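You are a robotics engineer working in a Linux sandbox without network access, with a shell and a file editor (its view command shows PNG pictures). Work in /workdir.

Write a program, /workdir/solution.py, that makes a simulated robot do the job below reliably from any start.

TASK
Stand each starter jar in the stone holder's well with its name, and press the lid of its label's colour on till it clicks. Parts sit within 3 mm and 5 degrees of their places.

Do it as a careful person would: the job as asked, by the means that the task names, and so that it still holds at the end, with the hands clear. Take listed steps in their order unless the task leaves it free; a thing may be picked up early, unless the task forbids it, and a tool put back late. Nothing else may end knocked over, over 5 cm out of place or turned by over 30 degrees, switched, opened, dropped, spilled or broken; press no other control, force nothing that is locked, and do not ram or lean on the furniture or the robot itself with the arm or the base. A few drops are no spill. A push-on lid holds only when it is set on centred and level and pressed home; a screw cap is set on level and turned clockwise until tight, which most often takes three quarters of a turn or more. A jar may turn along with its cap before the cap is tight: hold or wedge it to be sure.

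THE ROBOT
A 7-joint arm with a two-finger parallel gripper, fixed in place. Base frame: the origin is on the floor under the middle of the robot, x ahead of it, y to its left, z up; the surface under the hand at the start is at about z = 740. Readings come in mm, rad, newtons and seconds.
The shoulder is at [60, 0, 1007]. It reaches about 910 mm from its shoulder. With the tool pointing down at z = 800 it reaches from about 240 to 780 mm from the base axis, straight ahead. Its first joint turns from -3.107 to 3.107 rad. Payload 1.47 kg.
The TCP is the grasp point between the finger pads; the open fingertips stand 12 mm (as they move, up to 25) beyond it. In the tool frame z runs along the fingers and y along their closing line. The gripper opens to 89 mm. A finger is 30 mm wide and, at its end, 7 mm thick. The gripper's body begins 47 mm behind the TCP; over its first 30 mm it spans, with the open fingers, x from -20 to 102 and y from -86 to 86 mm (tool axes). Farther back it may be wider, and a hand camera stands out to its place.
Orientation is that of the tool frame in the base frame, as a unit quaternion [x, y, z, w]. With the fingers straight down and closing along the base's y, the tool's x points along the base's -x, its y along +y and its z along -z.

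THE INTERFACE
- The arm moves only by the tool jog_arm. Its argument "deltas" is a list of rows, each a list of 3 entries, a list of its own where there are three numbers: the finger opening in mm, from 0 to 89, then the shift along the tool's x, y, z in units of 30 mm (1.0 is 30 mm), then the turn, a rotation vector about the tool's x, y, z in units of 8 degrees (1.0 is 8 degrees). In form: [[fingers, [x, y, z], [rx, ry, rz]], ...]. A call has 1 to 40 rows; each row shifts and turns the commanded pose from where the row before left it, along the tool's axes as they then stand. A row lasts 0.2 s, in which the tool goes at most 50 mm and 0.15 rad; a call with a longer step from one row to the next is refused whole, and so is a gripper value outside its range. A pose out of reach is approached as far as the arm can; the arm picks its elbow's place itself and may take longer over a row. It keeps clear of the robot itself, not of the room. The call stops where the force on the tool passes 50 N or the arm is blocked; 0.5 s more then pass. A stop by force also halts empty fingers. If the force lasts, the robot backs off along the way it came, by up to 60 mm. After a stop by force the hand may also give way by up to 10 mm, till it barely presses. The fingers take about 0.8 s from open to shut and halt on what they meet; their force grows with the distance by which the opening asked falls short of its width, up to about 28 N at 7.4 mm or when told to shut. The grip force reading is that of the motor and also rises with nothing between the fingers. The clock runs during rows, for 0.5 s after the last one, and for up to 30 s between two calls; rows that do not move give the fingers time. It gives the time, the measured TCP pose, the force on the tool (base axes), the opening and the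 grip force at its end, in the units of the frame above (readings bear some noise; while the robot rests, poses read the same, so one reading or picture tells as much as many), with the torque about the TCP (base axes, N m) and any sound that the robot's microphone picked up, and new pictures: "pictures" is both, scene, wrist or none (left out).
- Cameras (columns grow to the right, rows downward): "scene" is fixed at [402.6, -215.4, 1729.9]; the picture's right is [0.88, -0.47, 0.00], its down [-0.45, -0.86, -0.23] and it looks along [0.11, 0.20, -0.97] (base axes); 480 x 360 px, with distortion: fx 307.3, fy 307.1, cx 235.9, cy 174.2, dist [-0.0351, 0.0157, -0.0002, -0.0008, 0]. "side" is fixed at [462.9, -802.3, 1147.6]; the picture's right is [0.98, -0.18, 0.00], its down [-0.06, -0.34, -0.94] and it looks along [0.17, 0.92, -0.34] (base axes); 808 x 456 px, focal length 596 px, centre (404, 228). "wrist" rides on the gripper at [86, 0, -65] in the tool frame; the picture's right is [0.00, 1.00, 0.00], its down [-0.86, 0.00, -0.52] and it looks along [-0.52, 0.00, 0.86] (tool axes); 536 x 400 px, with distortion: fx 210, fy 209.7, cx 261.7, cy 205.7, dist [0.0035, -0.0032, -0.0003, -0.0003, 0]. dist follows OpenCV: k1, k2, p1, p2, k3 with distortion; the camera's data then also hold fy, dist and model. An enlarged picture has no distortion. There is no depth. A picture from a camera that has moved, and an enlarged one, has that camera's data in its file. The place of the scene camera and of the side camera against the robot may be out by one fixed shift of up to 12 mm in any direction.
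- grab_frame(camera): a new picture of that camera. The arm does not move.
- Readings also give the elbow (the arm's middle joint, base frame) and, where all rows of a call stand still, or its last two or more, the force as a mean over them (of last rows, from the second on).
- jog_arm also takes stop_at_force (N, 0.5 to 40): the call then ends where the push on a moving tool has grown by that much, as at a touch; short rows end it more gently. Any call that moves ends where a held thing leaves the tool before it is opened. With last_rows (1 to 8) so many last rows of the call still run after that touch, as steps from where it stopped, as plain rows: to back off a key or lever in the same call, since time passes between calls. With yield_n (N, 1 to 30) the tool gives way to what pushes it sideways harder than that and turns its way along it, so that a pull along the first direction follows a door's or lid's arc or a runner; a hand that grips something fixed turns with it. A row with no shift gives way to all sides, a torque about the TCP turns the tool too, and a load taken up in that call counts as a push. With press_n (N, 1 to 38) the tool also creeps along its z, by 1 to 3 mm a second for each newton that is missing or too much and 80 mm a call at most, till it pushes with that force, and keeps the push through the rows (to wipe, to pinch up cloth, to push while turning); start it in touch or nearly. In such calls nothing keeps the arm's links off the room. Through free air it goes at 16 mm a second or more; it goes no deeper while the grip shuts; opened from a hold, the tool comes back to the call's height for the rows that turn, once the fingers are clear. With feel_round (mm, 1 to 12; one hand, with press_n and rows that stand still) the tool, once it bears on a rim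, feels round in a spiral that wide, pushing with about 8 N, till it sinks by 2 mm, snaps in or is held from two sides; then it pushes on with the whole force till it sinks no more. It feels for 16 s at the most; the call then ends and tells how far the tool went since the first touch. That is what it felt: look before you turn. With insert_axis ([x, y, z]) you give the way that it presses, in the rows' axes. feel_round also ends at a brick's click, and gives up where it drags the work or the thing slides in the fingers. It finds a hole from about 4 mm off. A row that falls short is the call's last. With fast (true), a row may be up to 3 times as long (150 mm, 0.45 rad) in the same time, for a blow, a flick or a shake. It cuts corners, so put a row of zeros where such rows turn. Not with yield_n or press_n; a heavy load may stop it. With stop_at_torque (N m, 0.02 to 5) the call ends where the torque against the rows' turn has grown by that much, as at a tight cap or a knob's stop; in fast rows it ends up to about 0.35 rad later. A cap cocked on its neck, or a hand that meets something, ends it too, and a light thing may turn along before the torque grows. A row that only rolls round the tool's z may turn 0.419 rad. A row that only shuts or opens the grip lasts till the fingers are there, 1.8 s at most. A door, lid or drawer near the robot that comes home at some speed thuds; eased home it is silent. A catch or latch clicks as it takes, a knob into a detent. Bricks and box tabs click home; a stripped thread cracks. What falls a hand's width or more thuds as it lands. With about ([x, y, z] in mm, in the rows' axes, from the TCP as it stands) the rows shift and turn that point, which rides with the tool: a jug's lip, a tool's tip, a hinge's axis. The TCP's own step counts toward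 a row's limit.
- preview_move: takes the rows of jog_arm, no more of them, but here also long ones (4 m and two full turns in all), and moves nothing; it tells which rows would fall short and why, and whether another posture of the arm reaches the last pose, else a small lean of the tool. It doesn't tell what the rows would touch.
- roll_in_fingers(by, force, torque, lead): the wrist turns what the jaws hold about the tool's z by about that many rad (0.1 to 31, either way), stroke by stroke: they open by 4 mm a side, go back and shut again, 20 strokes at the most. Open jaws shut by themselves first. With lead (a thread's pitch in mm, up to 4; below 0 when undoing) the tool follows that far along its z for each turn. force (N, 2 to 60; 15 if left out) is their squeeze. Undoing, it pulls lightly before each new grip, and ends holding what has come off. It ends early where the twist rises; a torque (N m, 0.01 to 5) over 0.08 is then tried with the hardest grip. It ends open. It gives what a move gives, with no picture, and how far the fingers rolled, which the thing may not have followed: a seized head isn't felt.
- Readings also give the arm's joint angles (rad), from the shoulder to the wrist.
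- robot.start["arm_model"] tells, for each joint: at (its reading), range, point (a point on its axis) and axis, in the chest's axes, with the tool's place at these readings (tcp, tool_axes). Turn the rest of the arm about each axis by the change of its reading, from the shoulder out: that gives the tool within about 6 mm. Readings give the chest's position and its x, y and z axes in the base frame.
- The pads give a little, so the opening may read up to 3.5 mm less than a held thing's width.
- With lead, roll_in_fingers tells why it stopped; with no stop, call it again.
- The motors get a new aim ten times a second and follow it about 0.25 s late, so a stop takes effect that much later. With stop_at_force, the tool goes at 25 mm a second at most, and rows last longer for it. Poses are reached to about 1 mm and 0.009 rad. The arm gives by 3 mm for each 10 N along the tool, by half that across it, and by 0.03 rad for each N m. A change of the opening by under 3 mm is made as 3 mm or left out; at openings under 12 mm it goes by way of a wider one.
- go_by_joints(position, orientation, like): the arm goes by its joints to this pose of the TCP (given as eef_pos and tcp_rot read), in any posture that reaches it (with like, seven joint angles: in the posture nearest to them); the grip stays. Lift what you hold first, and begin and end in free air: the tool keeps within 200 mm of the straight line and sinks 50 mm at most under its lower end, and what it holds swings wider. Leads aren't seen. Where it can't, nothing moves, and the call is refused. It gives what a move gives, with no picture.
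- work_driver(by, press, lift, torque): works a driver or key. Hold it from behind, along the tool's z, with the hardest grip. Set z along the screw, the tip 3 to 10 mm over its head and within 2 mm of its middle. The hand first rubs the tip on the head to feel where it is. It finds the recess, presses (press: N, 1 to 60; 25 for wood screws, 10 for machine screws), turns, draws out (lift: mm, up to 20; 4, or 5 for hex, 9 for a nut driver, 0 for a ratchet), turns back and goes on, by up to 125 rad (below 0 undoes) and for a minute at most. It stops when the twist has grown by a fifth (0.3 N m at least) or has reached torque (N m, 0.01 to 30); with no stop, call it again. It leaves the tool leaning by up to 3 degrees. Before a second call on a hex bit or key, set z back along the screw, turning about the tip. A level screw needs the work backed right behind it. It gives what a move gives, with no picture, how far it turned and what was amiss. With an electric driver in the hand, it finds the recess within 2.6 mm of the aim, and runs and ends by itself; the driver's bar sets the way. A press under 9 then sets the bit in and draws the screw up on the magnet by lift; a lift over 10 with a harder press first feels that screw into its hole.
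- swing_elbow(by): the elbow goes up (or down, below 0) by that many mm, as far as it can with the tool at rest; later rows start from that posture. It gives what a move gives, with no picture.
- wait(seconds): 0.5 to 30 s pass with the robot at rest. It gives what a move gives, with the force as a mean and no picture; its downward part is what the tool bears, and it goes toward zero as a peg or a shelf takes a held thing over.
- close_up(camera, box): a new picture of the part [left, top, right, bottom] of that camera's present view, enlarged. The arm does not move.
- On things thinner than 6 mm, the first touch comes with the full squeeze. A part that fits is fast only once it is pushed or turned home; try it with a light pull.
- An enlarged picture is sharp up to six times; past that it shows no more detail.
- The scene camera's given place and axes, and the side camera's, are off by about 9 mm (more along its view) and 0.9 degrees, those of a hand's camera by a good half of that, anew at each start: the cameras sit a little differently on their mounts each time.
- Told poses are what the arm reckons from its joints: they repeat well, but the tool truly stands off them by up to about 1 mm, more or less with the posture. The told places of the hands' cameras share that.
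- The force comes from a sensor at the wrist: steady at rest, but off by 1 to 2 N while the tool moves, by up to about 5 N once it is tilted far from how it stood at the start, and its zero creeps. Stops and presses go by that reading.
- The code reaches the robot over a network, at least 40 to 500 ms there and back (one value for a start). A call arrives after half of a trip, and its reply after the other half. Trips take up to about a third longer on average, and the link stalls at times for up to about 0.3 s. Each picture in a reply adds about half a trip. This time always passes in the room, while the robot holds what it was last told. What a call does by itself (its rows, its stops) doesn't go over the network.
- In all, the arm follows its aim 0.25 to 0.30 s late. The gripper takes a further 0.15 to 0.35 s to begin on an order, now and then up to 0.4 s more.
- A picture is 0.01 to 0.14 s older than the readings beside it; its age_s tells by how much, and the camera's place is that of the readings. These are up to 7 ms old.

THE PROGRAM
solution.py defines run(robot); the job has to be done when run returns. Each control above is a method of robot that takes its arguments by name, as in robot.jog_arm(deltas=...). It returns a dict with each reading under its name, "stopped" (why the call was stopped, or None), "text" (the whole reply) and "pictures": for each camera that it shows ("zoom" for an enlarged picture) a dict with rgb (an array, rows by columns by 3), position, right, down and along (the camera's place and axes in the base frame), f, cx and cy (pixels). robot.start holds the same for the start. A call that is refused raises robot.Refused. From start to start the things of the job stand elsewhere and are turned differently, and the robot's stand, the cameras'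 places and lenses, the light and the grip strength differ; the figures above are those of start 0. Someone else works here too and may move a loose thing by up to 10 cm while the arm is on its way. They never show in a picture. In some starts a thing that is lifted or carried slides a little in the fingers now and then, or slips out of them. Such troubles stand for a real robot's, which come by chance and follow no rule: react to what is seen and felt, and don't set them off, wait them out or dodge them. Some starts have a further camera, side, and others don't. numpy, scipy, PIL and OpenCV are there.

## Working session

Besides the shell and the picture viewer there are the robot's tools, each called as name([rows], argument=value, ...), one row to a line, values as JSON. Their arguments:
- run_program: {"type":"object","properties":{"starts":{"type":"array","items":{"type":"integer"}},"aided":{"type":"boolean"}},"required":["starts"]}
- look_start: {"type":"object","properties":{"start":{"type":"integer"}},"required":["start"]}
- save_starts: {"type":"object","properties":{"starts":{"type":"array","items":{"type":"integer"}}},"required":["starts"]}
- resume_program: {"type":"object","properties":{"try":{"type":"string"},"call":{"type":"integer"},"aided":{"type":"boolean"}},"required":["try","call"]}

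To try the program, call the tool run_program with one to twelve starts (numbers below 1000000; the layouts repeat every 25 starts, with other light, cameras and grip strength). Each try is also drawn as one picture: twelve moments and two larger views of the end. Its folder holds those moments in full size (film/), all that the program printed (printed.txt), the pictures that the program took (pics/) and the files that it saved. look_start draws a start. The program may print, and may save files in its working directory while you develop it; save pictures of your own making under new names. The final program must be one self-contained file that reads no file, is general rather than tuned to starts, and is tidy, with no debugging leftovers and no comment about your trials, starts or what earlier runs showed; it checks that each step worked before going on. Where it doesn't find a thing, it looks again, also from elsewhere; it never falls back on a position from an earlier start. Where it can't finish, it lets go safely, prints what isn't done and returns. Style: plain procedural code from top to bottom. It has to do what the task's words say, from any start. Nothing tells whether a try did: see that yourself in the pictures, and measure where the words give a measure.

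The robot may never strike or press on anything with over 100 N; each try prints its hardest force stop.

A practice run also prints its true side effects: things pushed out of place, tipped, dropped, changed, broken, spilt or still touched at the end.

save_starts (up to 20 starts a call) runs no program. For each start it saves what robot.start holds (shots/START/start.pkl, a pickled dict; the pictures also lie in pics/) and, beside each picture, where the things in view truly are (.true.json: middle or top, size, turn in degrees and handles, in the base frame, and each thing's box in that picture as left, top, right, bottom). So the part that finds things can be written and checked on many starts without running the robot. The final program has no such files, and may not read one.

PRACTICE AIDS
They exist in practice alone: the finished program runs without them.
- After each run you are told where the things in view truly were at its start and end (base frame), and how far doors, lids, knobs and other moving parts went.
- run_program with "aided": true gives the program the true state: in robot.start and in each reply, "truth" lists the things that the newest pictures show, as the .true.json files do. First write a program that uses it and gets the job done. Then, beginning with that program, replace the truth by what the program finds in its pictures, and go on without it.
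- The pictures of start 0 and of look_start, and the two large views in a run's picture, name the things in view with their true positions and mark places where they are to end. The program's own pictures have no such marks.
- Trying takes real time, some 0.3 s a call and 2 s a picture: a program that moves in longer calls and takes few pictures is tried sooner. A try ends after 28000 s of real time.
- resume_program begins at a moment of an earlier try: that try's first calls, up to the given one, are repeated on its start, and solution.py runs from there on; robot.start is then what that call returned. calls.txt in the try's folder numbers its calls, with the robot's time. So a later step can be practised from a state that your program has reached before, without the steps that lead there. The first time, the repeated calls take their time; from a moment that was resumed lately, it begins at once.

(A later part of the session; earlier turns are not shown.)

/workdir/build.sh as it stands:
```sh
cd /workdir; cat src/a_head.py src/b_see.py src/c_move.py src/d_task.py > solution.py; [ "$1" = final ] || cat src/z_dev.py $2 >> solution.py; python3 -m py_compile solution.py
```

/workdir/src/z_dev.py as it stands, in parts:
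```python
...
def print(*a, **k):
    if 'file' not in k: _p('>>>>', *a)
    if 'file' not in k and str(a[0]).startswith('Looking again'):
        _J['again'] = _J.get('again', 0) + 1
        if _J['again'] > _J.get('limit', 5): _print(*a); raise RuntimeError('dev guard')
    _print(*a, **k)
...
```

```bash
cd /workdir && grep "!!\|>>>>\|borne\|stopped in" runs/034_start6605/dev.txt | cut -c1-170 | head -50; sh build.sh dev
```

```text
>>>> Looking again: the rye jar is not where it was.
>>>> Looking again: the barley jar is not where it was.
   !! #92 TRUTH blue lid [655.0, -91.0, 829.0] -> [655.0, -92.0, 838.0] tilt 40
   !! #93 TRUTH blue lid [655.0, -92.0, 838.0] -> [549.0, -42.0, 873.0] tilt 5
   !! #95 TRUTH blue lid [549.0, -42.0, 873.0] -> [548.0, -45.0, 820.0] tilt 5
#95 t422.3 jog18 stop3 p[540.4, -53.6, 795.4] F[0.3, 1.7, -0.1] w53.6 q[ 0.3  0.7 -0.3  1.7 -0.2  1.3 -0.6] stopped in row 16: TOUCH
   !! #96 TRUTH blue lid [548.0, -45.0, 820.0] -> [545.0, -50.0, 818.0] tilt 0
   !! #104 TRUTH blue lid [545.0, -50.0, 818.0] -> [544.0, -50.0, 827.0] tilt 0
   !! #105 TRUTH blue lid [544.0, -50.0, 827.0] -> [692.0, -75.0, 869.0] tilt 1
   !! #107 TRUTH blue lid [692.0, -75.0, 869.0] -> [691.0, -73.0, 853.0] tilt 1
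   !! #109 TRUTH blue lid [691.0, -73.0, 853.0] -> [691.0, -71.0, 852.0] tilt 1
   !! #111 TRUTH blue lid [691.0, -71.0, 852.0] -> [691.0, -72.0, 831.0] tilt 1
#111 t447.6 jog9 stop4 p[691.4, -71.5, 811.2] F[0.5, 0.6, -1.4] w54.1 q[ 0.2  0.8 -0.4  1.4  0.4  1.   0.7] stopped in row 9: TOUCH
   borne_weight -0.3 
   !! #122 TRUTH rye starter jar [693.0, 172.0, 793.0] -> [693.0, 172.0, 804.0] tilt 0
   borne_weight 1.8 
   !! #124 TRUTH rye starter jar [693.0, 172.0, 803.0] -> [693.0, 172.0, 793.0] tilt 0
#124 t468.1 jog5 stop4 p[692.4, 171.9, 847.8] F[0.3, 0.5, -1.6] w54.4 q[ 0.3  0.8 -0.1  1.3  0.1  1.1 -0.4] stopped in row 5: TOUCH
   borne_weight -0.34 
   !! #135 TRUTH wheat starter jar [691.0, 90.0, 793.0] -> [691.0, 90.0, 802.0] tilt 1
   borne_weight 1.77 
   !! #137 TRUTH wheat starter jar [691.0, 90.0, 802.0] -> [691.0, 90.0, 793.0] tilt 0
#137 t488.0 jog5 stop4 p[692.2, 88.9, 846.9] F[0.5, 0.5, -0.9] w54.7 q[ 0.4  0.7 -0.3  1.4  0.2  1.1  0.7] stopped in row 5: TOUCH
   borne_weight -0.52 
   !! #148 TRUTH spelt starter jar [692.0, 8.0, 793.0] -> [692.0, 8.0, 802.0] tilt 1
   borne_weight 1.35 
   !! #150 TRUTH spelt starter jar [692.0, 8.0, 803.0] -> [692.0, 8.0, 793.0] tilt 1
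#150 t508.1 jog5 stop4 p[691.7, 6.8, 845.4] F[0.3, 0.8, -1.4] w54.4 q[ 0.1  0.7 -0.1  1.4  0.1  1.  -0.7] stopped in row 5: TOUCH
>>>> Looking again: the blue lid is not where it was.
   borne_weight -0.35 
   !! #175 TRUTH barley starter jar [692.0, -72.0, 793.0] -> [692.0, -72.0, 803.0] tilt 0
   borne_weight 1.61 
   !! #177 TRUTH barley starter jar [692.0, -72.0, 803.0] -> [692.0, -73.0, 793.0] tilt 1
#177 t554.8 jog5 stop4 p[692.0, -72.2, 846.1] F[0.5, 0.5, -1.8] w54.7 q[-0.1  0.7 -0.1  1.4  0.   1.  -0.9] stopped in row 5: TOUCH
>>>> All jars stand in their wells with their lids on.
```

run_program(starts=[6605,62,63,64,65,66,67,68,69,70,71,72], aided=true)

```text
start 6605: the program ran to its end; ended at 278 s after 169 calls; force stops 0; side effects: none; picture: runs/035_start6605/film.png
truly, at the start (base frame, mm): jar holder middle [680.0, 50.0, 756.0], turned -90.0 degrees; rye starter jar middle [539.0, -163.0, 781.0], turned -48.0 degrees; wheat starter jar middle [650.0, -330.0, 781.0], turned -152.0 degrees; spelt starter jar middle [434.0, 323.0, 781.0], turned 90.0 degrees; barley starter jar middle [554.0, 437.0, 781.0], turned 113.0 degrees; red lid middle [556.0, 84.0, 748.0], turned 32.0 degrees; yellow lid middle [724.0, 317.0, 748.0], turned -4.0 degrees; green lid middle [792.0, 71.0, 748.0], turned 84.0 degrees; blue lid middle [494.0, -22.0, 748.0], turned -138.0 degrees
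truly, at the end (base frame, mm): jar holder middle [680.0, 50.0, 756.0], turned -90.0 degrees; rye starter jar middle [691.0, 173.0, 793.0], turned -13.0 degrees; wheat starter jar middle [691.0, 90.0, 793.0], turned -75.0 degrees; spelt starter jar middle [691.0, 9.0, 793.0], turned 99.0 degrees; barley starter jar middle [691.0, -73.0, 793.0], turned 14.0 degrees; red lid middle [691.0, 173.0, 830.0], turned 47.0 degrees; yellow lid middle [691.0, 90.0, 830.0], turned 27.0 degrees; green lid middle [691.0, 9.0, 830.0], turned 119.0 degrees; blue lid middle [691.0, -73.0, 830.0], turned 168.0 degrees
All jars stand in their wells with their lids on.

start 62: the program ran to its end; ended at 344 s after 206 calls; force stops 0; side effects: none; picture: runs/035_start62/film.png
truly, at the start (base frame, mm): jar holder middle [687.0, 25.0, 756.0], turned 94.0 degrees; rye starter jar middle [403.0, -102.0, 781.0], turned -51.0 degrees; wheat starter jar middle [871.0, -292.0, 781.0], turned 178.0 degrees; spelt starter jar middle [569.0, 242.0, 781.0], turned 109.0 degrees; barley starter jar middle [677.0, 333.0, 781.0], turned -159.0 degrees; red lid middle [558.0, -22.0, 748.0], turned -124.0 degrees; yellow lid middle [503.0, 349.0, 748.0], turned 178.0 degrees; green lid middle [778.0, -271.0, 748.0], turned -8.0 degrees; blue lid middle [551.0, -139.0, 748.0], turned 42.0 degrees
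truly, at the end (base frame, mm): jar holder middle [687.0, 25.0, 756.0], turned 94.0 degrees; rye starter jar middle [683.0, -99.0, 793.0], turned -41.0 degrees; wheat starter jar middle [677.0, -16.0, 793.0], turned -164.0 degrees; spelt starter jar middle [671.0, 65.0, 793.0], turned 139.0 degrees; barley starter jar middle [667.0, 147.0, 793.0], turned -134.0 degrees; red lid middle [683.0, -99.0, 830.0], turned 120.0 degrees; yellow lid middle [677.0, -16.0, 830.0], turned 89.0 degrees; green lid middle [671.0, 65.0, 830.0], turned 78.0 degrees; blue lid middle [667.0, 147.0, 830.0], turned 121.0 degrees
Looking again: the rye jar is not where it was.
All jars stand in their wells with their lids on.

start 63: the program ran to its end; ended at 296 s after 166 calls; force stops 0; side effects: none; picture: runs/035_start63/film.png
truly, at the start (base frame, mm): jar holder middle [680.0, -50.0, 756.0], turned -90.0 degrees; rye starter jar middle [770.0, -313.0, 781.0], turned 147.0 degrees; wheat starter jar middle [623.0, -407.0, 781.0], turned 104.0 degrees; spelt starter jar middle [687.0, 211.0, 781.0], turned 130.0 degrees; barley starter jar middle [651.0, 323.0, 781.0], turned -148.0 degrees; red lid middle [525.0, -57.0, 748.0], turned -105.0 degrees; yellow lid middle [792.0, 141.0, 748.0], turned -76.0 degrees; green lid middle [782.0, 33.0, 748.0], turned -174.0 degrees; blue lid middle [543.0, -224.0, 748.0], turned -14.0 degrees
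truly, at the end (base frame, mm): jar holder middle [680.0, -50.0, 756.0], turned -90.0 degrees; rye starter jar middle [691.0, 74.0, 793.0], turned 177.0 degrees; wheat starter jar middle [692.0, -10.0, 793.0], turned -176.0 degrees; spelt starter jar middle [691.0, -90.0, 793.0], turned 54.0 degrees; barley starter jar middle [692.0, -172.0, 793.0], turned 128.0 degrees; red lid middle [691.0, 74.0, 830.0], turned -43.0 degrees; yellow lid middle [692.0, -10.0, 830.0], turned -18.0 degrees; green lid middle [691.0, -90.0, 830.0], turned 107.0 degrees; blue lid middle [692.0, -172.0, 830.0], turned -45.0 degrees
All jars stand in their wells with their lids on.

start 64: the program ran to its end; ended at 382 s after 240 calls; force stops 0; side effects: none; picture: runs/035_start64/film.png
truly, at the start (base frame, mm): jar holder middle [443.0, 22.0, 756.0], turned -26.0 degrees; rye starter jar middle [529.0, -164.0, 781.0], turned -108.0 degrees; wheat starter jar middle [681.0, -122.0, 781.0], turned 136.0 degrees; spelt starter jar middle [451.0, 240.0, 781.0], turned 137.0 degrees; barley starter jar middle [615.0, 204.0, 781.0], turned 84.0 degrees; red lid middle [741.0, 21.0, 748.0], turned -26.0 degrees; yellow lid middle [720.0, 151.0, 748.0], turned 10.0 degrees; green lid middle [704.0, -260.0, 748.0], turned 3.0 degrees; blue lid middle [848.0, -181.0, 748.0], turned 94.0 degrees
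truly, at the end (base frame, mm): jar holder middle [443.0, 22.0, 756.0], turned -26.0 degrees; rye starter jar middle [337.0, 86.0, 793.0], turned 48.0 degrees; wheat starter jar middle [411.0, 51.0, 793.0], turned 157.0 degrees; spelt starter jar middle [484.0, 14.0, 793.0], turned 107.0 degrees; barley starter jar middle [557.0, -21.0, 793.0], turned 62.0 degrees; red lid middle [337.0, 86.0, 830.0], turned 108.0 degrees; yellow lid middle [411.0, 51.0, 830.0], turned 5.0 degrees; green lid middle [484.0, 14.0, 830.0], turned 29.0 degrees; blue lid middle [557.0, -21.0, 830.0], turned 98.0 degrees
Looking again: the fingers did not get round the blue lid.
All jars stand in their wells with their lids on.

start 65: the program ran to its end; ended at 290 s after 185 calls; force stops 0; side effects: none; picture: runs/035_start65/film.png
truly, at the start (base frame, mm): jar holder middle [658.0, -92.0, 756.0], turned -96.0 degrees; rye starter jar middle [774.0, -331.0, 781.0], turned -128.0 degrees; wheat starter jar middle [528.0, -321.0, 781.0], turned -74.0 degrees; spelt starter jar middle [732.0, 338.0, 781.0], turned 39.0 degrees; barley starter jar middle [739.0, 207.0, 781.0], turned -163.0 degrees; red lid middle [608.0, 153.0, 748.0], turned -108.0 degrees; yellow lid middle [515.0, -5.0, 748.0], turned -5.0 degrees; green lid middle [784.0, -157.0, 748.0], turned -89.0 degrees; blue lid middle [489.0, -141.0, 748.0], turned 139.0 degrees
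truly, at the end (base frame, mm): jar holder middle [658.0, -92.0, 756.0], turned -96.0 degrees; rye starter jar middle [681.0, 29.0, 793.0], turned -100.0 degrees; wheat starter jar middle [673.0, -52.0, 793.0], turned 5.0 degrees; spelt starter jar middle [666.0, -133.0, 793.0], turned -51.0 degrees; barley starter jar middle [658.0, -215.0, 793.0], turned 120.0 degrees; red lid middle [681.0, 29.0, 830.0], turned -101.0 degrees; yellow lid middle [673.0, -52.0, 830.0], turned 50.0 degrees; green lid middle [666.0, -133.0, 830.0], turned -109.0 degrees; blue lid middle [658.0, -215.0, 830.0], turned 96.0 degrees
All jars stand in their wells with their lids on.

start 66: the program ran to its end; ended at 362 s after 173 calls; force stops 0; side effects: none; picture: runs/035_start66/film.png
truly, at the start (base frame, mm): jar holder middle [723.0, -89.0, 756.0], turned 100.0 degrees; rye starter jar middle [487.0, -270.0, 781.0], turned 59.0 degrees; wheat starter jar middle [578.0, -229.0, 781.0], turned -120.0 degrees; spelt starter jar middle [622.0, 164.0, 781.0], turned 82.0 degrees; barley starter jar middle [676.0, 260.0, 781.0], turned 58.0 degrees; red lid middle [419.0, -39.0, 748.0], turned -83.0 degrees; yellow lid middle [572.0, 61.0, 748.0], turned 19.0 degrees; green lid middle [710.0, -381.0, 748.0], turned 114.0 degrees; blue lid middle [461.0, -141.0, 748.0], turned 34.0 degrees
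truly, at the end (base frame, mm): jar holder middle [723.0, -89.0, 756.0], turned 100.0 degrees; rye starter jar middle [734.0, -212.0, 793.0], turned 63.0 degrees; wheat starter jar middle [718.0, -131.0, 793.0], turned -138.0 degrees; spelt starter jar middle [704.0, -50.0, 793.0], turned 21.0 degrees; barley starter jar middle [688.0, 30.0, 793.0], turned -12.0 degrees; red lid middle [734.0, -212.0, 830.0], turned -125.0 degrees; yellow lid middle [718.0, -131.0, 830.0], turned -39.0 degrees; green lid middle [704.0, -50.0, 830.0], turned 90.0 degrees; blue lid middle [688.0, 30.0, 830.0], turned 7.0 degrees
All jars stand in their wells with their lids on.

start 67: the program ran to its end; ended at 353 s after 183 calls; force stops 0; side effects: none; picture: runs/035_start67/film.png
truly, at the start (base frame, mm): jar holder middle [680.0, 0.0, 756.0], turned -90.0 degrees; rye starter jar middle [454.0, -194.0, 781.0], turned -94.0 degrees; wheat starter jar middle [761.0, -281.0, 781.0], turned 85.0 degrees; spelt starter jar middle [493.0, 25.0, 781.0], turned 90.0 degrees; barley starter jar middle [515.0, 302.0, 781.0], turned 177.0 degrees; red lid middle [623.0, 252.0, 748.0], turned -122.0 degrees; yellow lid middle [594.0, 421.0, 748.0], turned -32.0 degrees; green lid middle [783.0, -68.0, 748.0], turned -98.0 degrees; blue lid middle [562.0, -187.0, 748.0], turned -78.0 degrees
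truly, at the end (base frame, mm): jar holder middle [680.0, 0.0, 756.0], turned -90.0 degrees; rye starter jar middle [692.0, 123.0, 793.0], turned -57.0 degrees; wheat starter jar middle [691.0, 40.0, 793.0], turned 157.0 degrees; spelt starter jar middle [691.0, -40.0, 793.0], turned 31.0 degrees; barley starter jar middle [691.0, -122.0, 793.0], turned 90.0 degrees; red lid middle [692.0, 123.0, 830.0], turned -95.0 degrees; yellow lid middle [691.0, 40.0, 830.0], turned 1.0 degrees; green lid middle [691.0, -40.0, 830.0], turned -176.0 degrees; blue lid middle [691.0, -122.0, 830.0], turned -108.0 degrees
Looking again: the yellow lid slipped out of the fingers.
All jars stand in their wells with their lids on.

start 68: the program ran to its end; ended at 401 s after 188 calls; force stops 0; side effects: none; picture: runs/035_start68/film.png
truly, at the start (base frame, mm): jar holder middle [569.0, -124.0, 756.0], turned -3.0 degrees; rye starter jar middle [686.0, -374.0, 781.0], turned 138.0 degrees; wheat starter jar middle [594.0, -346.0, 781.0], turned -142.0 degrees; spelt starter jar middle [610.0, 36.0, 781.0], turned 48.0 degrees; barley starter jar middle [596.0, 209.0, 781.0], turned 82.0 degrees; red lid middle [430.0, 82.0, 748.0], turned 170.0 degrees; yellow lid middle [753.0, 65.0, 748.0], turned -13.0 degrees; green lid middle [499.0, -511.0, 748.0], turned 146.0 degrees; blue lid middle [496.0, -307.0, 748.0], turned 133.0 degrees
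truly, at the end (base frame, mm): jar holder middle [569.0, -124.0, 756.0], turned -3.0 degrees; rye starter jar middle [446.0, -105.0, 793.0], turned 154.0 degrees; wheat starter jar middle [528.0, -109.0, 793.0], turned -121.0 degrees; spelt starter jar middle [610.0, -113.0, 793.0], turned 50.0 degrees; barley starter jar middle [693.0, -119.0, 793.0], turned 50.0 degrees; red lid middle [446.0, -105.0, 830.0], turned 143.0 degrees; yellow lid middle [528.0, -109.0, 830.0], turned -31.0 degrees; green lid middle [610.0, -113.0, 830.0], turned -180.0 degrees; blue lid middle [693.0, -119.0, 830.0], turned 158.0 degrees
Looking again: the fingers did not get round the spelt jar.
All jars stand in their wells with their lids on.

start 69: the program ran to its end; ended at 404 s after 260 calls; force stops 0; side effects: none; picture: runs/035_start69/film.png
truly, at the start (base frame, mm): jar holder middle [742.0, 44.0, 756.0], turned -88.0 degrees; rye starter jar middle [447.0, -112.0, 781.0], turned -86.0 degrees; wheat starter jar middle [445.0, 8.0, 781.0], turned -113.0 degrees; spelt starter jar middle [526.0, 77.0, 781.0], turned -176.0 degrees; barley starter jar middle [573.0, 178.0, 781.0], turned -172.0 degrees; red lid middle [682.0, 343.0, 748.0], turned 5.0 degrees; yellow lid middle [564.0, 285.0, 748.0], turned -28.0 degrees; green lid middle [686.0, -238.0, 748.0], turned 77.0 degrees; blue lid middle [608.0, -45.0, 748.0], turned -11.0 degrees
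truly, at the end (base frame, mm): jar holder middle [742.0, 44.0, 756.0], turned -88.0 degrees; rye starter jar middle [749.0, 168.0, 793.0], turned -56.0 degrees; wheat starter jar middle [752.0, 86.0, 793.0], turned -57.0 degrees; spelt starter jar middle [756.0, 3.0, 793.0], turned -135.0 degrees; barley starter jar middle [757.0, -77.0, 793.0], turned 63.0 degrees; red lid middle [749.0, 168.0, 830.0], turned 29.0 degrees; yellow lid middle [752.0, 86.0, 830.0], turned -1.0 degrees; green lid middle [756.0, 3.0, 830.0], turned 50.0 degrees; blue lid middle [757.0, -77.0, 830.0], turned -65.0 degrees
Looking again: the barley jar does not go onto its seat.
All jars stand in their wells with their lids on.

start 70: the program ran to its end; ended at 329 s after 193 calls; force stops 0; side effects: none; picture: runs/035_start70/film.png
truly, at the start (base frame, mm): jar holder middle [714.0, -80.0, 756.0], turned 92.0 degrees; rye starter jar middle [501.0, -202.0, 781.0], turned -91.0 degrees; wheat starter jar middle [826.0, -390.0, 781.0], turned -32.0 degrees; spelt starter jar middle [622.0, 220.0, 781.0], turned 68.0 degrees; barley starter jar middle [603.0, 359.0, 781.0], turned 14.0 degrees; red lid middle [473.0, 34.0, 748.0], turned 114.0 degrees; yellow lid middle [470.0, 154.0, 748.0], turned 6.0 degrees; green lid middle [575.0, -118.0, 748.0], turned 116.0 degrees; blue lid middle [617.0, -423.0, 748.0], turned 20.0 degrees
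truly, at the end (base frame, mm): jar holder middle [714.0, -80.0, 756.0], turned 92.0 degrees; rye starter jar middle [705.0, -204.0, 793.0], turned -84.0 degrees; wheat starter jar middle [703.0, -122.0, 793.0], turned -6.0 degrees; spelt starter jar middle [699.0, -40.0, 793.0], turned -8.0 degrees; barley starter jar middle [697.0, 41.0, 793.0], turned 34.0 degrees; red lid middle [705.0, -204.0, 830.0], turned 78.0 degrees; yellow lid middle [703.0, -122.0, 830.0], turned -63.0 degrees; green lid middle [699.0, -40.0, 830.0], turned 116.0 degrees; blue lid middle [697.0, 41.0, 830.0], turned 111.0 degrees
Looking again: the fingers did not get round the red lid.
All jars stand in their wells with their lids on.

start 71: the program ran to its end; ended at 358 s after 195 calls; force stops 0; side effects: none; picture: runs/035_start71/film.png
truly, at the start (base frame, mm): jar holder middle [601.0, -173.0, 756.0], turned 159.0 degrees; rye starter jar middle [530.0, -471.0, 781.0], turned 6.0 degrees; wheat starter jar middle [535.0, -347.0, 781.0], turned -166.0 degrees; spelt starter jar middle [649.0, 16.0, 781.0], turned -53.0 degrees; barley starter jar middle [494.0, 175.0, 781.0], turned 126.0 degrees; red lid middle [731.0, 156.0, 748.0], turned 76.0 degrees; yellow lid middle [760.0, 40.0, 748.0], turned -147.0 degrees; green lid middle [793.0, -399.0, 748.0], turned 79.0 degrees; blue lid middle [639.0, -340.0, 748.0], turned 117.0 degrees
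truly, at the end (base frame, mm): jar holder middle [601.0, -173.0, 756.0], turned 159.0 degrees; rye starter jar middle [710.0, -228.0, 793.0], turned 31.0 degrees; wheat starter jar middle [634.0, -199.0, 793.0], turned -148.0 degrees; spelt starter jar middle [557.0, -169.0, 793.0], turned -73.0 degrees; barley starter jar middle [481.0, -140.0, 793.0], turned 86.0 degrees; red lid middle [710.0, -228.0, 830.0], turned 43.0 degrees; yellow lid middle [634.0, -199.0, 830.0], turned -169.0 degrees; green lid middle [557.0, -169.0, 830.0], turned 138.0 degrees; blue lid middle [481.0, -140.0, 830.0], turned 150.0 degrees
All jars stand in their wells with their lids on.

start 72: the program ran to its end; ended at 329 s after 199 calls; force stops 0; side effects: none; picture: runs/035_start72/film.png
truly, at the start (base frame, mm): jar holder middle [643.0, -52.0, 756.0], turned -90.0 degrees; rye starter jar middle [765.0, -356.0, 781.0], turned -52.0 degrees; wheat starter jar middle [508.0, -125.0, 781.0], turned -47.0 degrees; spelt starter jar middle [610.0, 191.0, 781.0], turned 39.0 degrees; barley starter jar middle [512.0, 157.0, 781.0], turned 173.0 degrees; red lid middle [462.0, -1.0, 748.0], turned 137.0 degrees; yellow lid middle [790.0, 271.0, 748.0], turned 168.0 degrees; green lid middle [661.0, -380.0, 748.0], turned 71.0 degrees; blue lid middle [407.0, -253.0, 748.0], turned -169.0 degrees
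truly, at the end (base frame, mm): jar holder middle [643.0, -52.0, 756.0], turned -90.0 degrees; rye starter jar middle [654.0, 71.0, 793.0], turned -19.0 degrees; wheat starter jar middle [654.0, -11.0, 793.0], turned 20.0 degrees; spelt starter jar middle [653.0, -93.0, 793.0], turned -29.0 degrees; barley starter jar middle [654.0, -174.0, 793.0], turned 97.0 degrees; red lid middle [654.0, 71.0, 830.0], turned -166.0 degrees; yellow lid middle [654.0, -11.0, 830.0], turned -154.0 degrees; green lid middle [653.0, -93.0, 830.0], turned 43.0 degrees; blue lid middle [654.0, -174.0, 830.0], turned 171.0 degrees
Looking again: the wheat jar is not where it was.
All jars stand in their wells with their lids on.
```

```bash
cd /workdir && cat > t_rel.py <<'E'
import glob,re,sys,numpy as np
np.set_printoptions(precision=1,suppress=True)
out=[]
for f in sorted(sum((glob.glob(f'runs/{r}*/dev.txt') for r in sys.argv[1:]),[])):
    L=[l for l in open(f) if l.startswith('#')]
    for i,l in enumerate(L):
        if 'pres25' in l:
            P=[np.array(eval(re.search(r' p(\[.*?\])',x).group(1))) for x in L[i-1:i+4]]
            F=[re.search(r' F(\[.*?\])',x).group(1) for x in L[i:i+2]]
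            out.append((np.linalg.norm((P[4]-P[2])[:2]),f[5:17],l.split()[0],P[1]-P[0],P[3]-P[2],P[4]-P[2],*F,'snap' in l))
out.sort(key=lambda o:-o[0]); print(len(out), sum(o[-1] for o in out))
for o in out[:8]+out[-2:]: print('%.1f'%o[0],*o[1:])
E
python3 t_rel.py 035; grep -n -B75 -A3 '>>>> Looking' runs/035_start69/dev.txt | grep -v "find_route\|jog1 " | cut -c1-170
```

```text
48 46
2.0 035_start68/ #113 [  0.8  -0.3 -11.2] [0.  0.  0.1] [-1.8  0.8 59.2] [-0.92, 0.32, 16.65] [2.48, -0.41, 4.05] False
1.4 035_start63/ #123 [-0.5  0.  -2. ] [-0.4  0.1 -2.2] [-1.1  0.8 60.2] [-2.59, -0.24, 19.28] [0.39, -0.2, 6.82] True
1.3 035_start65/ #131 [-0.3 -0.1 -9.3] [-1.1  0.1 -2.1] [-1.3  0.  60.9] [-0.43, -0.31, 15.8] [1.85, -0.34, 5.33] True
1.2 035_start67/ #91 [-0.5  0.2 -1.7] [-0.4 -0.6 -1.6] [-0.3  1.2 60.4] [-2.37, -1.31, 19.48] [0.22, -0.37, 6.76] True
1.2 035_start68/ #144 [  0.1  -0.2 -10.6] [0. 0. 0.] [-1.2  0.1 58.9] [-1.44, 0.26, 16.44] [3.18, -0.74, 3.77] True
1.1 035_start67/ #130 [-0.2  0.  -8.6] [-2.   0.1 -2.2] [-0.1  1.1 59.6] [-0.7, -0.99, 15.94] [2.26, -0.48, 5.22] True
1.0 035_start70/ #132 [-0.6  0.  -7.5] [-1.2  0.1 -1.8] [ 0.6 -0.8 60.6] [-0.95, 0.14, 16.72] [1.84, -0.49, 5.75] True
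1.0 035_start69/ #192 [-0.5 -0.6 -8.4] [-0.5  0.3 -1.5] [-0.9 -0.4 60.6] [0.95, 0.4, 15.58] [2.25, 0.22, 5.9] True
0.1 035_start72/ #192 [-0.3  0.4 -9.1] [-2.3  0.1 -2.1] [-0.1  0.  60.6] [-0.1, 0.94, 16.28] [3.5, -0.74, 4.47] True
0.0 035_start67/ #176 [ 0.  -0.2 -4.5] [-1.  -0.6 -0.8] [ 0.  0. 60.] [-2.22, 0.89, 18.18] [1.25, -0.57, 6.28] True
122-   #84 meas barley jar True [57 97 81] base[759.2 -76.6 774.1] hand[-1.4  0.1 58.3] ax[-0.3  0.2 57.3] d50.59 err[ 1.9 -0.4  0.1] tt2
123-   line_up [-0.4  0.1  0. ] 
124-#85 t145.1 jog9 stop4 p[757.9, -76.3, 828.3] F[0.1, -0.6, -0.3] w53.6 q[-0.2  1.   0.2  0.9 -0.2  1.2  1. ] stopped in row 4: TOUCH
126-#86 t146.6 jog2 p[759.0, -76.0, 847.1] F[0.2, 0.5, -2.1] w53.6 q[-0.2  1.   0.2  0.9 -0.2  1.3  0.9] 
127-   #87 meas barley jar True [59 89 81] base[759.9 -76.7 791.1] hand[-0.7  0.1 55.8] ax[ 0.9 -1.1 57.3] d50.59 err[ 2.6 -1.4  3.1] tt1
128-   measure_holder [-0.3 -0.3  0.4  0.2] 1.5+0.7 
130-   #89 meas barley jar True [64 97 78] base[759.7 -76.6 776.4] hand[-0.6  0.1 55.6] ax[-0.   0.4 57.3] d50.59 err[ 2.7 -1.4  3.4] tt3
132-   #91 meas barley jar True [ 50 100  75] base[758.2 -76.3 774.5] hand[-0.5  0.  55.3] ax[ 0.   0.3 57.3] d50.59 err[ 2.2 -2.1  3.5] tt3
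133-   line_up [0.3 0.3 0. ] 
134-#92 t152.2 jog9 stop4 p[756.3, -74.2, 830.0] F[-0.2, -0.8, -1.2] w53.6 q[-0.2  1.   0.2  1.  -0.2  1.2  1. ] stopped in row 3: TOUCH
136-#93 t153.7 jog2 p[758.0, -74.8, 844.1] F[0.0, 0.2, -1.7] w53.6 q[-0.2  1.   0.2  0.9 -0.2  1.2  1. ] 
137-   #94 meas barley jar True [52 94 78] base[760.  -76.3 789.1] hand[-0.4  0.  54.8] ax[ 0.4 -0.4 57.3] d50.59 err[ 2.3 -1.6  4.1] tt2
138-   measure_holder [-0.4 -0.2  0.3  0.2] 1.5+0.6 
140-   #96 meas barley jar True [ 48 100  81] base[759.2 -76.8 774.8] hand[-0.4  0.  54.6] ax[ 0.5 -0.5 57.3] d50.59 err[ 2.6 -2.2  3.8] tt2
141-   line_up [-0.2 -0.   0. ] 
142-#97 t157.4 jog9 stop4 p[757.3, -76.4, 811.7] F[1.6, -2.1, -1.5] w53.6 q[-0.2  1.   0.2  1.  -0.2  1.1  1. ] stopped in row 8: TOUCH
144-#98 t159.6 jog6 p[757.4, -73.7, 843.3] F[0.0, 0.2, -2.0] w53.6 q[-0.2  1.   0.2  1.  -0.2  1.2  1. ] 
145-   #99 meas barley jar True [52 94 81] base[759.7 -75.4 788.2] hand[-0.7 -0.1 54.9] ax[ 0.1 -0.2 57.3] d50.59 err[ 2.7 -1.5  3.2] tt3
146-   measure_holder [-0.3 -0.2  0.4  0.2] 1.7+0.6 
148-   #101 meas barley jar True [ 52 100  72] base[758.9 -76.8 774.4] hand[-0.8 -0.1 54.8] ax[ 0.3 -0.3 57.3] d50.59 err[ 3.1 -2.   3.3] tt2
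150-   #103 meas barley jar True [ 52 100  75] base[759.1 -75.1 776.1] hand[-0.8 -0.1 54.9] ax[ 0.3 -0.3 57.3] d50.59 err[ 2.3 -2.3  4. ] tt2
152-   #105 meas barley jar True [ 48 100  78] base[760.  -76.1 775.2] hand[-0.7 -0.1 54.5] ax[ 0.4 -0.4 57.3] d50.59 err[ 2.2 -2.4  4.2] tt2
154-   #107 meas barley jar True [ 52 100  81] base[758.8 -76.9 775.2] hand[-0.6  0.1 54.6] ax[ 0.5 -0.3 57.3] d50.59 err[ 2.2 -2.1  4.2] tt2
156-   #109 meas barley jar True [ 48 100  81] base[759.3 -76.  775.4] hand[-0.7  0.1 54.6] ax[ 0.5 -0.2 57.3] d50.59 err[ 2.7 -2.1  4.4] tt2
157-   line_up [ 0. -0. -0.] 
158-#110 t167.3 jog9 stop4 p[757.4, -74.9, 829.2] F[-0.4, -1.3, -0.8] w53.6 q[-0.2  1.   0.2  1.  -0.2  1.1  1. ] stopped in row 3: TOUCH
160-#111 t168.7 jog2 p[757.9, -73.3, 844.4] F[-0.1, 0.0, -1.7] w53.6 q[-0.2  1.   0.2  1.  -0.2  1.2  1. ] 
161-   #112 meas barley jar True [57 94 83] base[759.8 -75.7 789.1] hand[-0.6  0.1 54.7] ax[ 0.4  0.1 57.3] d50.59 err[ 3.1 -1.6  4.1] tt3
162-   measure_holder [-0.3 -0.4  0.3  0.2] 1.7+0.6 
164-   #114 meas barley jar True [57 97 81] base[758.2 -76.9 774.6] hand[-0.7  0.1 54.8] ax[ 0.1 -0.1 57.3] d50.59 err[ 2.2 -2.   3.6] tt3
165-   line_up [ 0.  -0.1  0. ] 
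166-#115 t172.4 jog9 stop4 p[756.5, -73.9, 830.0] F[0.5, -0.7, 0.2] w53.6 q[-0.2  1.   0.1  1.  -0.2  1.2  1. ] stopped in row 4: TOUCH
168-#116 t173.8 jog2 p[757.3, -74.5, 843.4] F[-0.1, -0.1, -1.6] w53.6 q[-0.2  1.   0.1  1.  -0.2  1.2  1. ] 
169-   #117 meas barley jar True [45 94 78] base[759.6 -77.  788.8] hand[-0.2  0.1 54.6] ax[-0.1  0.3 57.3] d50.59 err[ 2.6 -1.8  3.8] tt3
170-   measure_holder [-0.5 -0.1  0.4  0.2] 1.6+0.4 
172-   #119 meas barley jar True [ 48 100  72] base[758.3 -76.7 775.5] hand[-0.3  0.1 54.5] ax[-0.1  0.3 57.3] d50.59 err[ 3.3 -2.5  4.5] tt3
174-   #121 meas barley jar True [ 52 100  78] base[758.3 -76.3 776.3] hand[-0.1  0.2 54.3] ax[ 0.1  1.  57.3] d50.59 err[ 2.4 -2.6  4.3] tt4
176-   #123 meas barley jar True [ 52 100  81] base[758.1 -76.1 776.2] hand[-0.2  0.2 54.5] ax[-0.4  0.7 57.3] d50.59 err[ 2.8 -1.6  4.2] tt4
178-   #125 meas barley jar True [52 97 81] base[758.5 -75.8 775.5] hand[-0.3  0.2 54.9] ax[ 0.3  0.8 57.3] d50.59 err[ 2.7 -2.3  3.4] tt3
180-   #127 meas barley jar True [ 48 100  78] base[758.6 -75.9 775.8] hand[-0.2  0.2 54.5] ax[ 0.1  0.5 57.3] d50.59 err[ 2.6 -1.6  3.8] tt3
181-   line_up [-0.6  0.8 -0. ] 
182-#128 t181.4 jog9 stop4 p[756.2, -73.5, 830.4] F[0.7, -1.1, 0.6] w53.6 q[-0.2  1.   0.1  1.  -0.2  1.1  1. ] stopped in row 3: TOUCH
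184-#129 t183.6 jog2 p[757.9, -75.0, 843.7] F[-0.1, 0.1, -1.7] w53.6 q[-0.2  1.   0.1  1.  -0.2  1.2  1. ] 
185-   #130 meas barley jar True [45 94 81] base[760.  -77.5 788.7] hand[-0.2  0.3 54.5] ax[ 0.3  0.4 57.3] d50.59 err[ 3.2 -2.2  3.6] tt3
186-   measure_holder [-0.  -0.4  0.3  0.2] 1.7+0.7 
188-   #132 meas barley jar True [ 45 100  81] base[759.7 -76.6 774.9] hand[-0.3  0.3 54.5] ax[ 0.2 -0.  57.3] d50.59 err[ 2.8 -1.6  3.9] tt3
190-   #134 meas barley jar True [48 97 78] base[758.9 -78.8 775.7] hand[-0.2  0.2 54.2] ax[ 0.7  0.1 57.3] d50.59 err[ 2.4 -2.7  4.7] tt3
192-   #136 meas barley jar True [ 45 100  78] base[760.6 -77.3 774.3] hand[-0.2  0.2 54.5] ax[ 0.2  0.  57.3] d50.59 err[ 2.7 -2.3  4.2] tt3
194-   #138 meas barley jar True [43 97 78] base[759.6 -78.  775.1] hand[-0.3  0.2 54.3] ax[ 0.3 -0.1 57.3] d50.59 err[ 2.8 -2.1  4.1] tt3
195-   line_up [ 0.1  0.3 -0. ] 
196-#139 t190.8 jog9 stop4 p[757.3, -75.9, 811.6] F[0.3, -1.2, -1.5] w53.6 q[-0.2  1.   0.1  1.  -0.2  1.1  1. ] stopped in row 8: TOUCH
197:>>>> Looking again: the barley jar does not go onto its seat.
198-   choose_grasp barley jar rank0 [ 587.9 -171.5  798.7  -18.     0. ] 78.0 
199-   free_spot (array([ 587.8, -171.5,  738.7]), np.float64(-1.186823891356144)) 
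```

```bash
cd /workdir && cat build.sh && wc -l src/*.py && cat src/a_head.py
```

```text
cd /workdir; cat src/a_head.py src/b_see.py src/c_move.py src/d_task.py > solution.py; [ "$1" = final ] || cat src/z_dev.py $2 >> solution.py; python3 -m py_compile solution.py
  115 src/a_head.py
  559 src/b_see.py
  231 src/c_move.py
  567 src/d_task.py
   85 src/z_dev.py
 1557 total
"""Stand each starter jar in its well of the stone holder and press its lid on.

Everything is found with the wrist camera, whose mount is calibrated on the holder's labels.
Lengths are in mm and angles in rad. A hand pose is (x, y, z, heading, lean): heading is the
direction in which the camera stands out, lean tips the fingers toward that side.
"""
import functools
import itertools
from types import SimpleNamespace

import cv2
import numpy as np
from scipy.ndimage import map_coordinates
from scipy.optimize import least_squares
from scipy.spatial.transform import Rotation

UP = np.array([0.0, 0.0, 1.0])
CORNERS = np.array(list(itertools.product((-1, 1), repeat=3)))
COLOURS = ("red", "yellow", "green", "blue")
GRAINS = {"red": "rye", "yellow": "wheat", "green": "spelt", "blue": "barley"}

# The parts. Heights count from a part's underside.
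RADIUS = {"jar": 27.2, "lid": 27.5}
HEIGHT = {"jar": 82.0, "lid": 16.0}
BAND_LOW, BAND_HIGH = 26.8, 44.8
DOUGH_RADIUS, DOUGH_HEIGHT = 24.2, 52.0
LID_SEAT = 70.0
JAR_WEIGHT, LID_WEIGHT = 1.7, 0.15
HOLDER_SIZE = np.array([340.0, 110.0, 32.0])
WELL_PITCH, WELL_OFFSET, WELL_RADIUS, WELL_DEPTH = 82.0, 12.0, 27.8, 20.0
LABEL_OFFSET, LABEL_HALF, LABEL_RISE = -37.0, np.array([31.9, 11.9]), 0.9
LEAFLET_WIDTH, LEAFLET_DEPTH, LEAFLET_HEIGHT, LEAFLET_LEAN = 420.0, 195.0, 265.0, np.radians(30)

# The robot.
SHOULDER = np.array([60.0, 0.0, 1007.0])
TABLE_REACH = 1020.0
UPPER_ARM, FOREARM, FOREARM_SKEW = 297.7, 351.2, np.radians(12.75)
WRIST_BACK, WRIST_ASIDE = 247.0, 76.0
CAMERA_PLACE = np.array([86.3, 0.0, -64.1])
CAMERA_AXES = np.array([[0.0, -0.8558, -0.5173], [1.0, 0.0, 0.0], [0.0, -0.5173, 0.8558]])
WIDE_OPEN, RELEASE_OPENING, FINGER_HALF = 89.0, 64.0, 15.0
LEAST_LEAN, MOST_LEAN = np.radians(-35), np.radians(60)
JAR_GRASP_HEIGHT = 60.0
CARRY_HEIGHT = {"jar": 46.0, "lid": 18.0}
GOOD_LIKENESS = {"jar": 0.35, "lid": 0.5}
SURE_SHARE = {"jar": 0.58, "lid": 0.7}

# Where a part is aimed, attempt by attempt, along the hand's heading and across it.
SEATING_OFFSETS = ((-0.5, 0), (-0.5, 0), (-1.1, 0), (0.1, 0), (-0.5, 0.7), (-0.5, -0.7), (-1.8, 0), (0.8, 0))

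# Where the hand looks from, as azimuth, radius, height over the table and lean, in degrees and mm.
REST_STATION = (0, 420, 340, 10)
SURVEY_STATIONS = (
    ((-30, 480, 320, 40), (0, 480, 320, 40), (30, 480, 320, 40), (25, 400, 290, 10), (-25, 400, 290, 10)),
    ((-32, 660, 300, 40), (-10, 660, 300, 40), (10, 660, 300, 40), (28, 640, 300, 40), (0, 420, 280, 10)),
    ((-40, 500, 300, 30), (-15, 580, 310, 47), (15, 580, 310, 47), (34, 460, 300, 25), (-12, 400, 290, 20)))


class Setback(Exception):
    """A step did not work out; the job goes on from a fresh look."""


def unit(vectors):
    return vectors / np.maximum(np.linalg.norm(vectors, axis=-1, keepdims=True), 1e-9)


def level(angle):
    return np.array([np.cos(angle), np.sin(angle), 0.0])


def turned(angle):
    return np.column_stack([level(angle), level(angle + np.pi / 2), UP])


def wrapped(angle):
    return (angle + np.pi) % (2 * np.pi) - np.pi


def bearing(point):
    return np.arctan2(point[1] - SHOULDER[1], point[0] - SHOULDER[0])


def tool_axes(pose):
    out, lean = level(pose[3]), pose[4]
    x, z = out * np.cos(lean) + UP * np.sin(lean), out * np.sin(lean) - UP * np.cos(lean)
    return np.column_stack([x, np.cross(z, x), z])


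def pose_of(position, axes):
    heading = np.arctan2(axes[0, 1], -axes[1, 1])
    heading = bearing(position) + wrapped(heading - bearing(position))
    return np.array([*position, heading, np.arctan2(axes[2, 0], -axes[2, 2])])


def shifted(pose, shift):
    return pose + np.r_[shift, 0.0, 0.0]


def middle_of(thing):
    return thing.base + thing.axis * HEIGHT[thing.kind] / 2


def half_extent(kind, axes):
    """How far a jar or lid with these axes reaches from its middle along x, y and z."""
    return np.abs(axes) * HEIGHT[kind] / 2 + RADIUS[kind] * np.sqrt(np.maximum(1 - axes ** 2, 0))


def box_round(thing, margin):
    return middle_of(thing) + CORNERS * (half_extent(thing.kind, thing.axis) + margin)


def title(thing):
    return f"{GRAINS[thing.colour]} jar" if thing.kind == "jar" else f"{thing.colour} lid"
```

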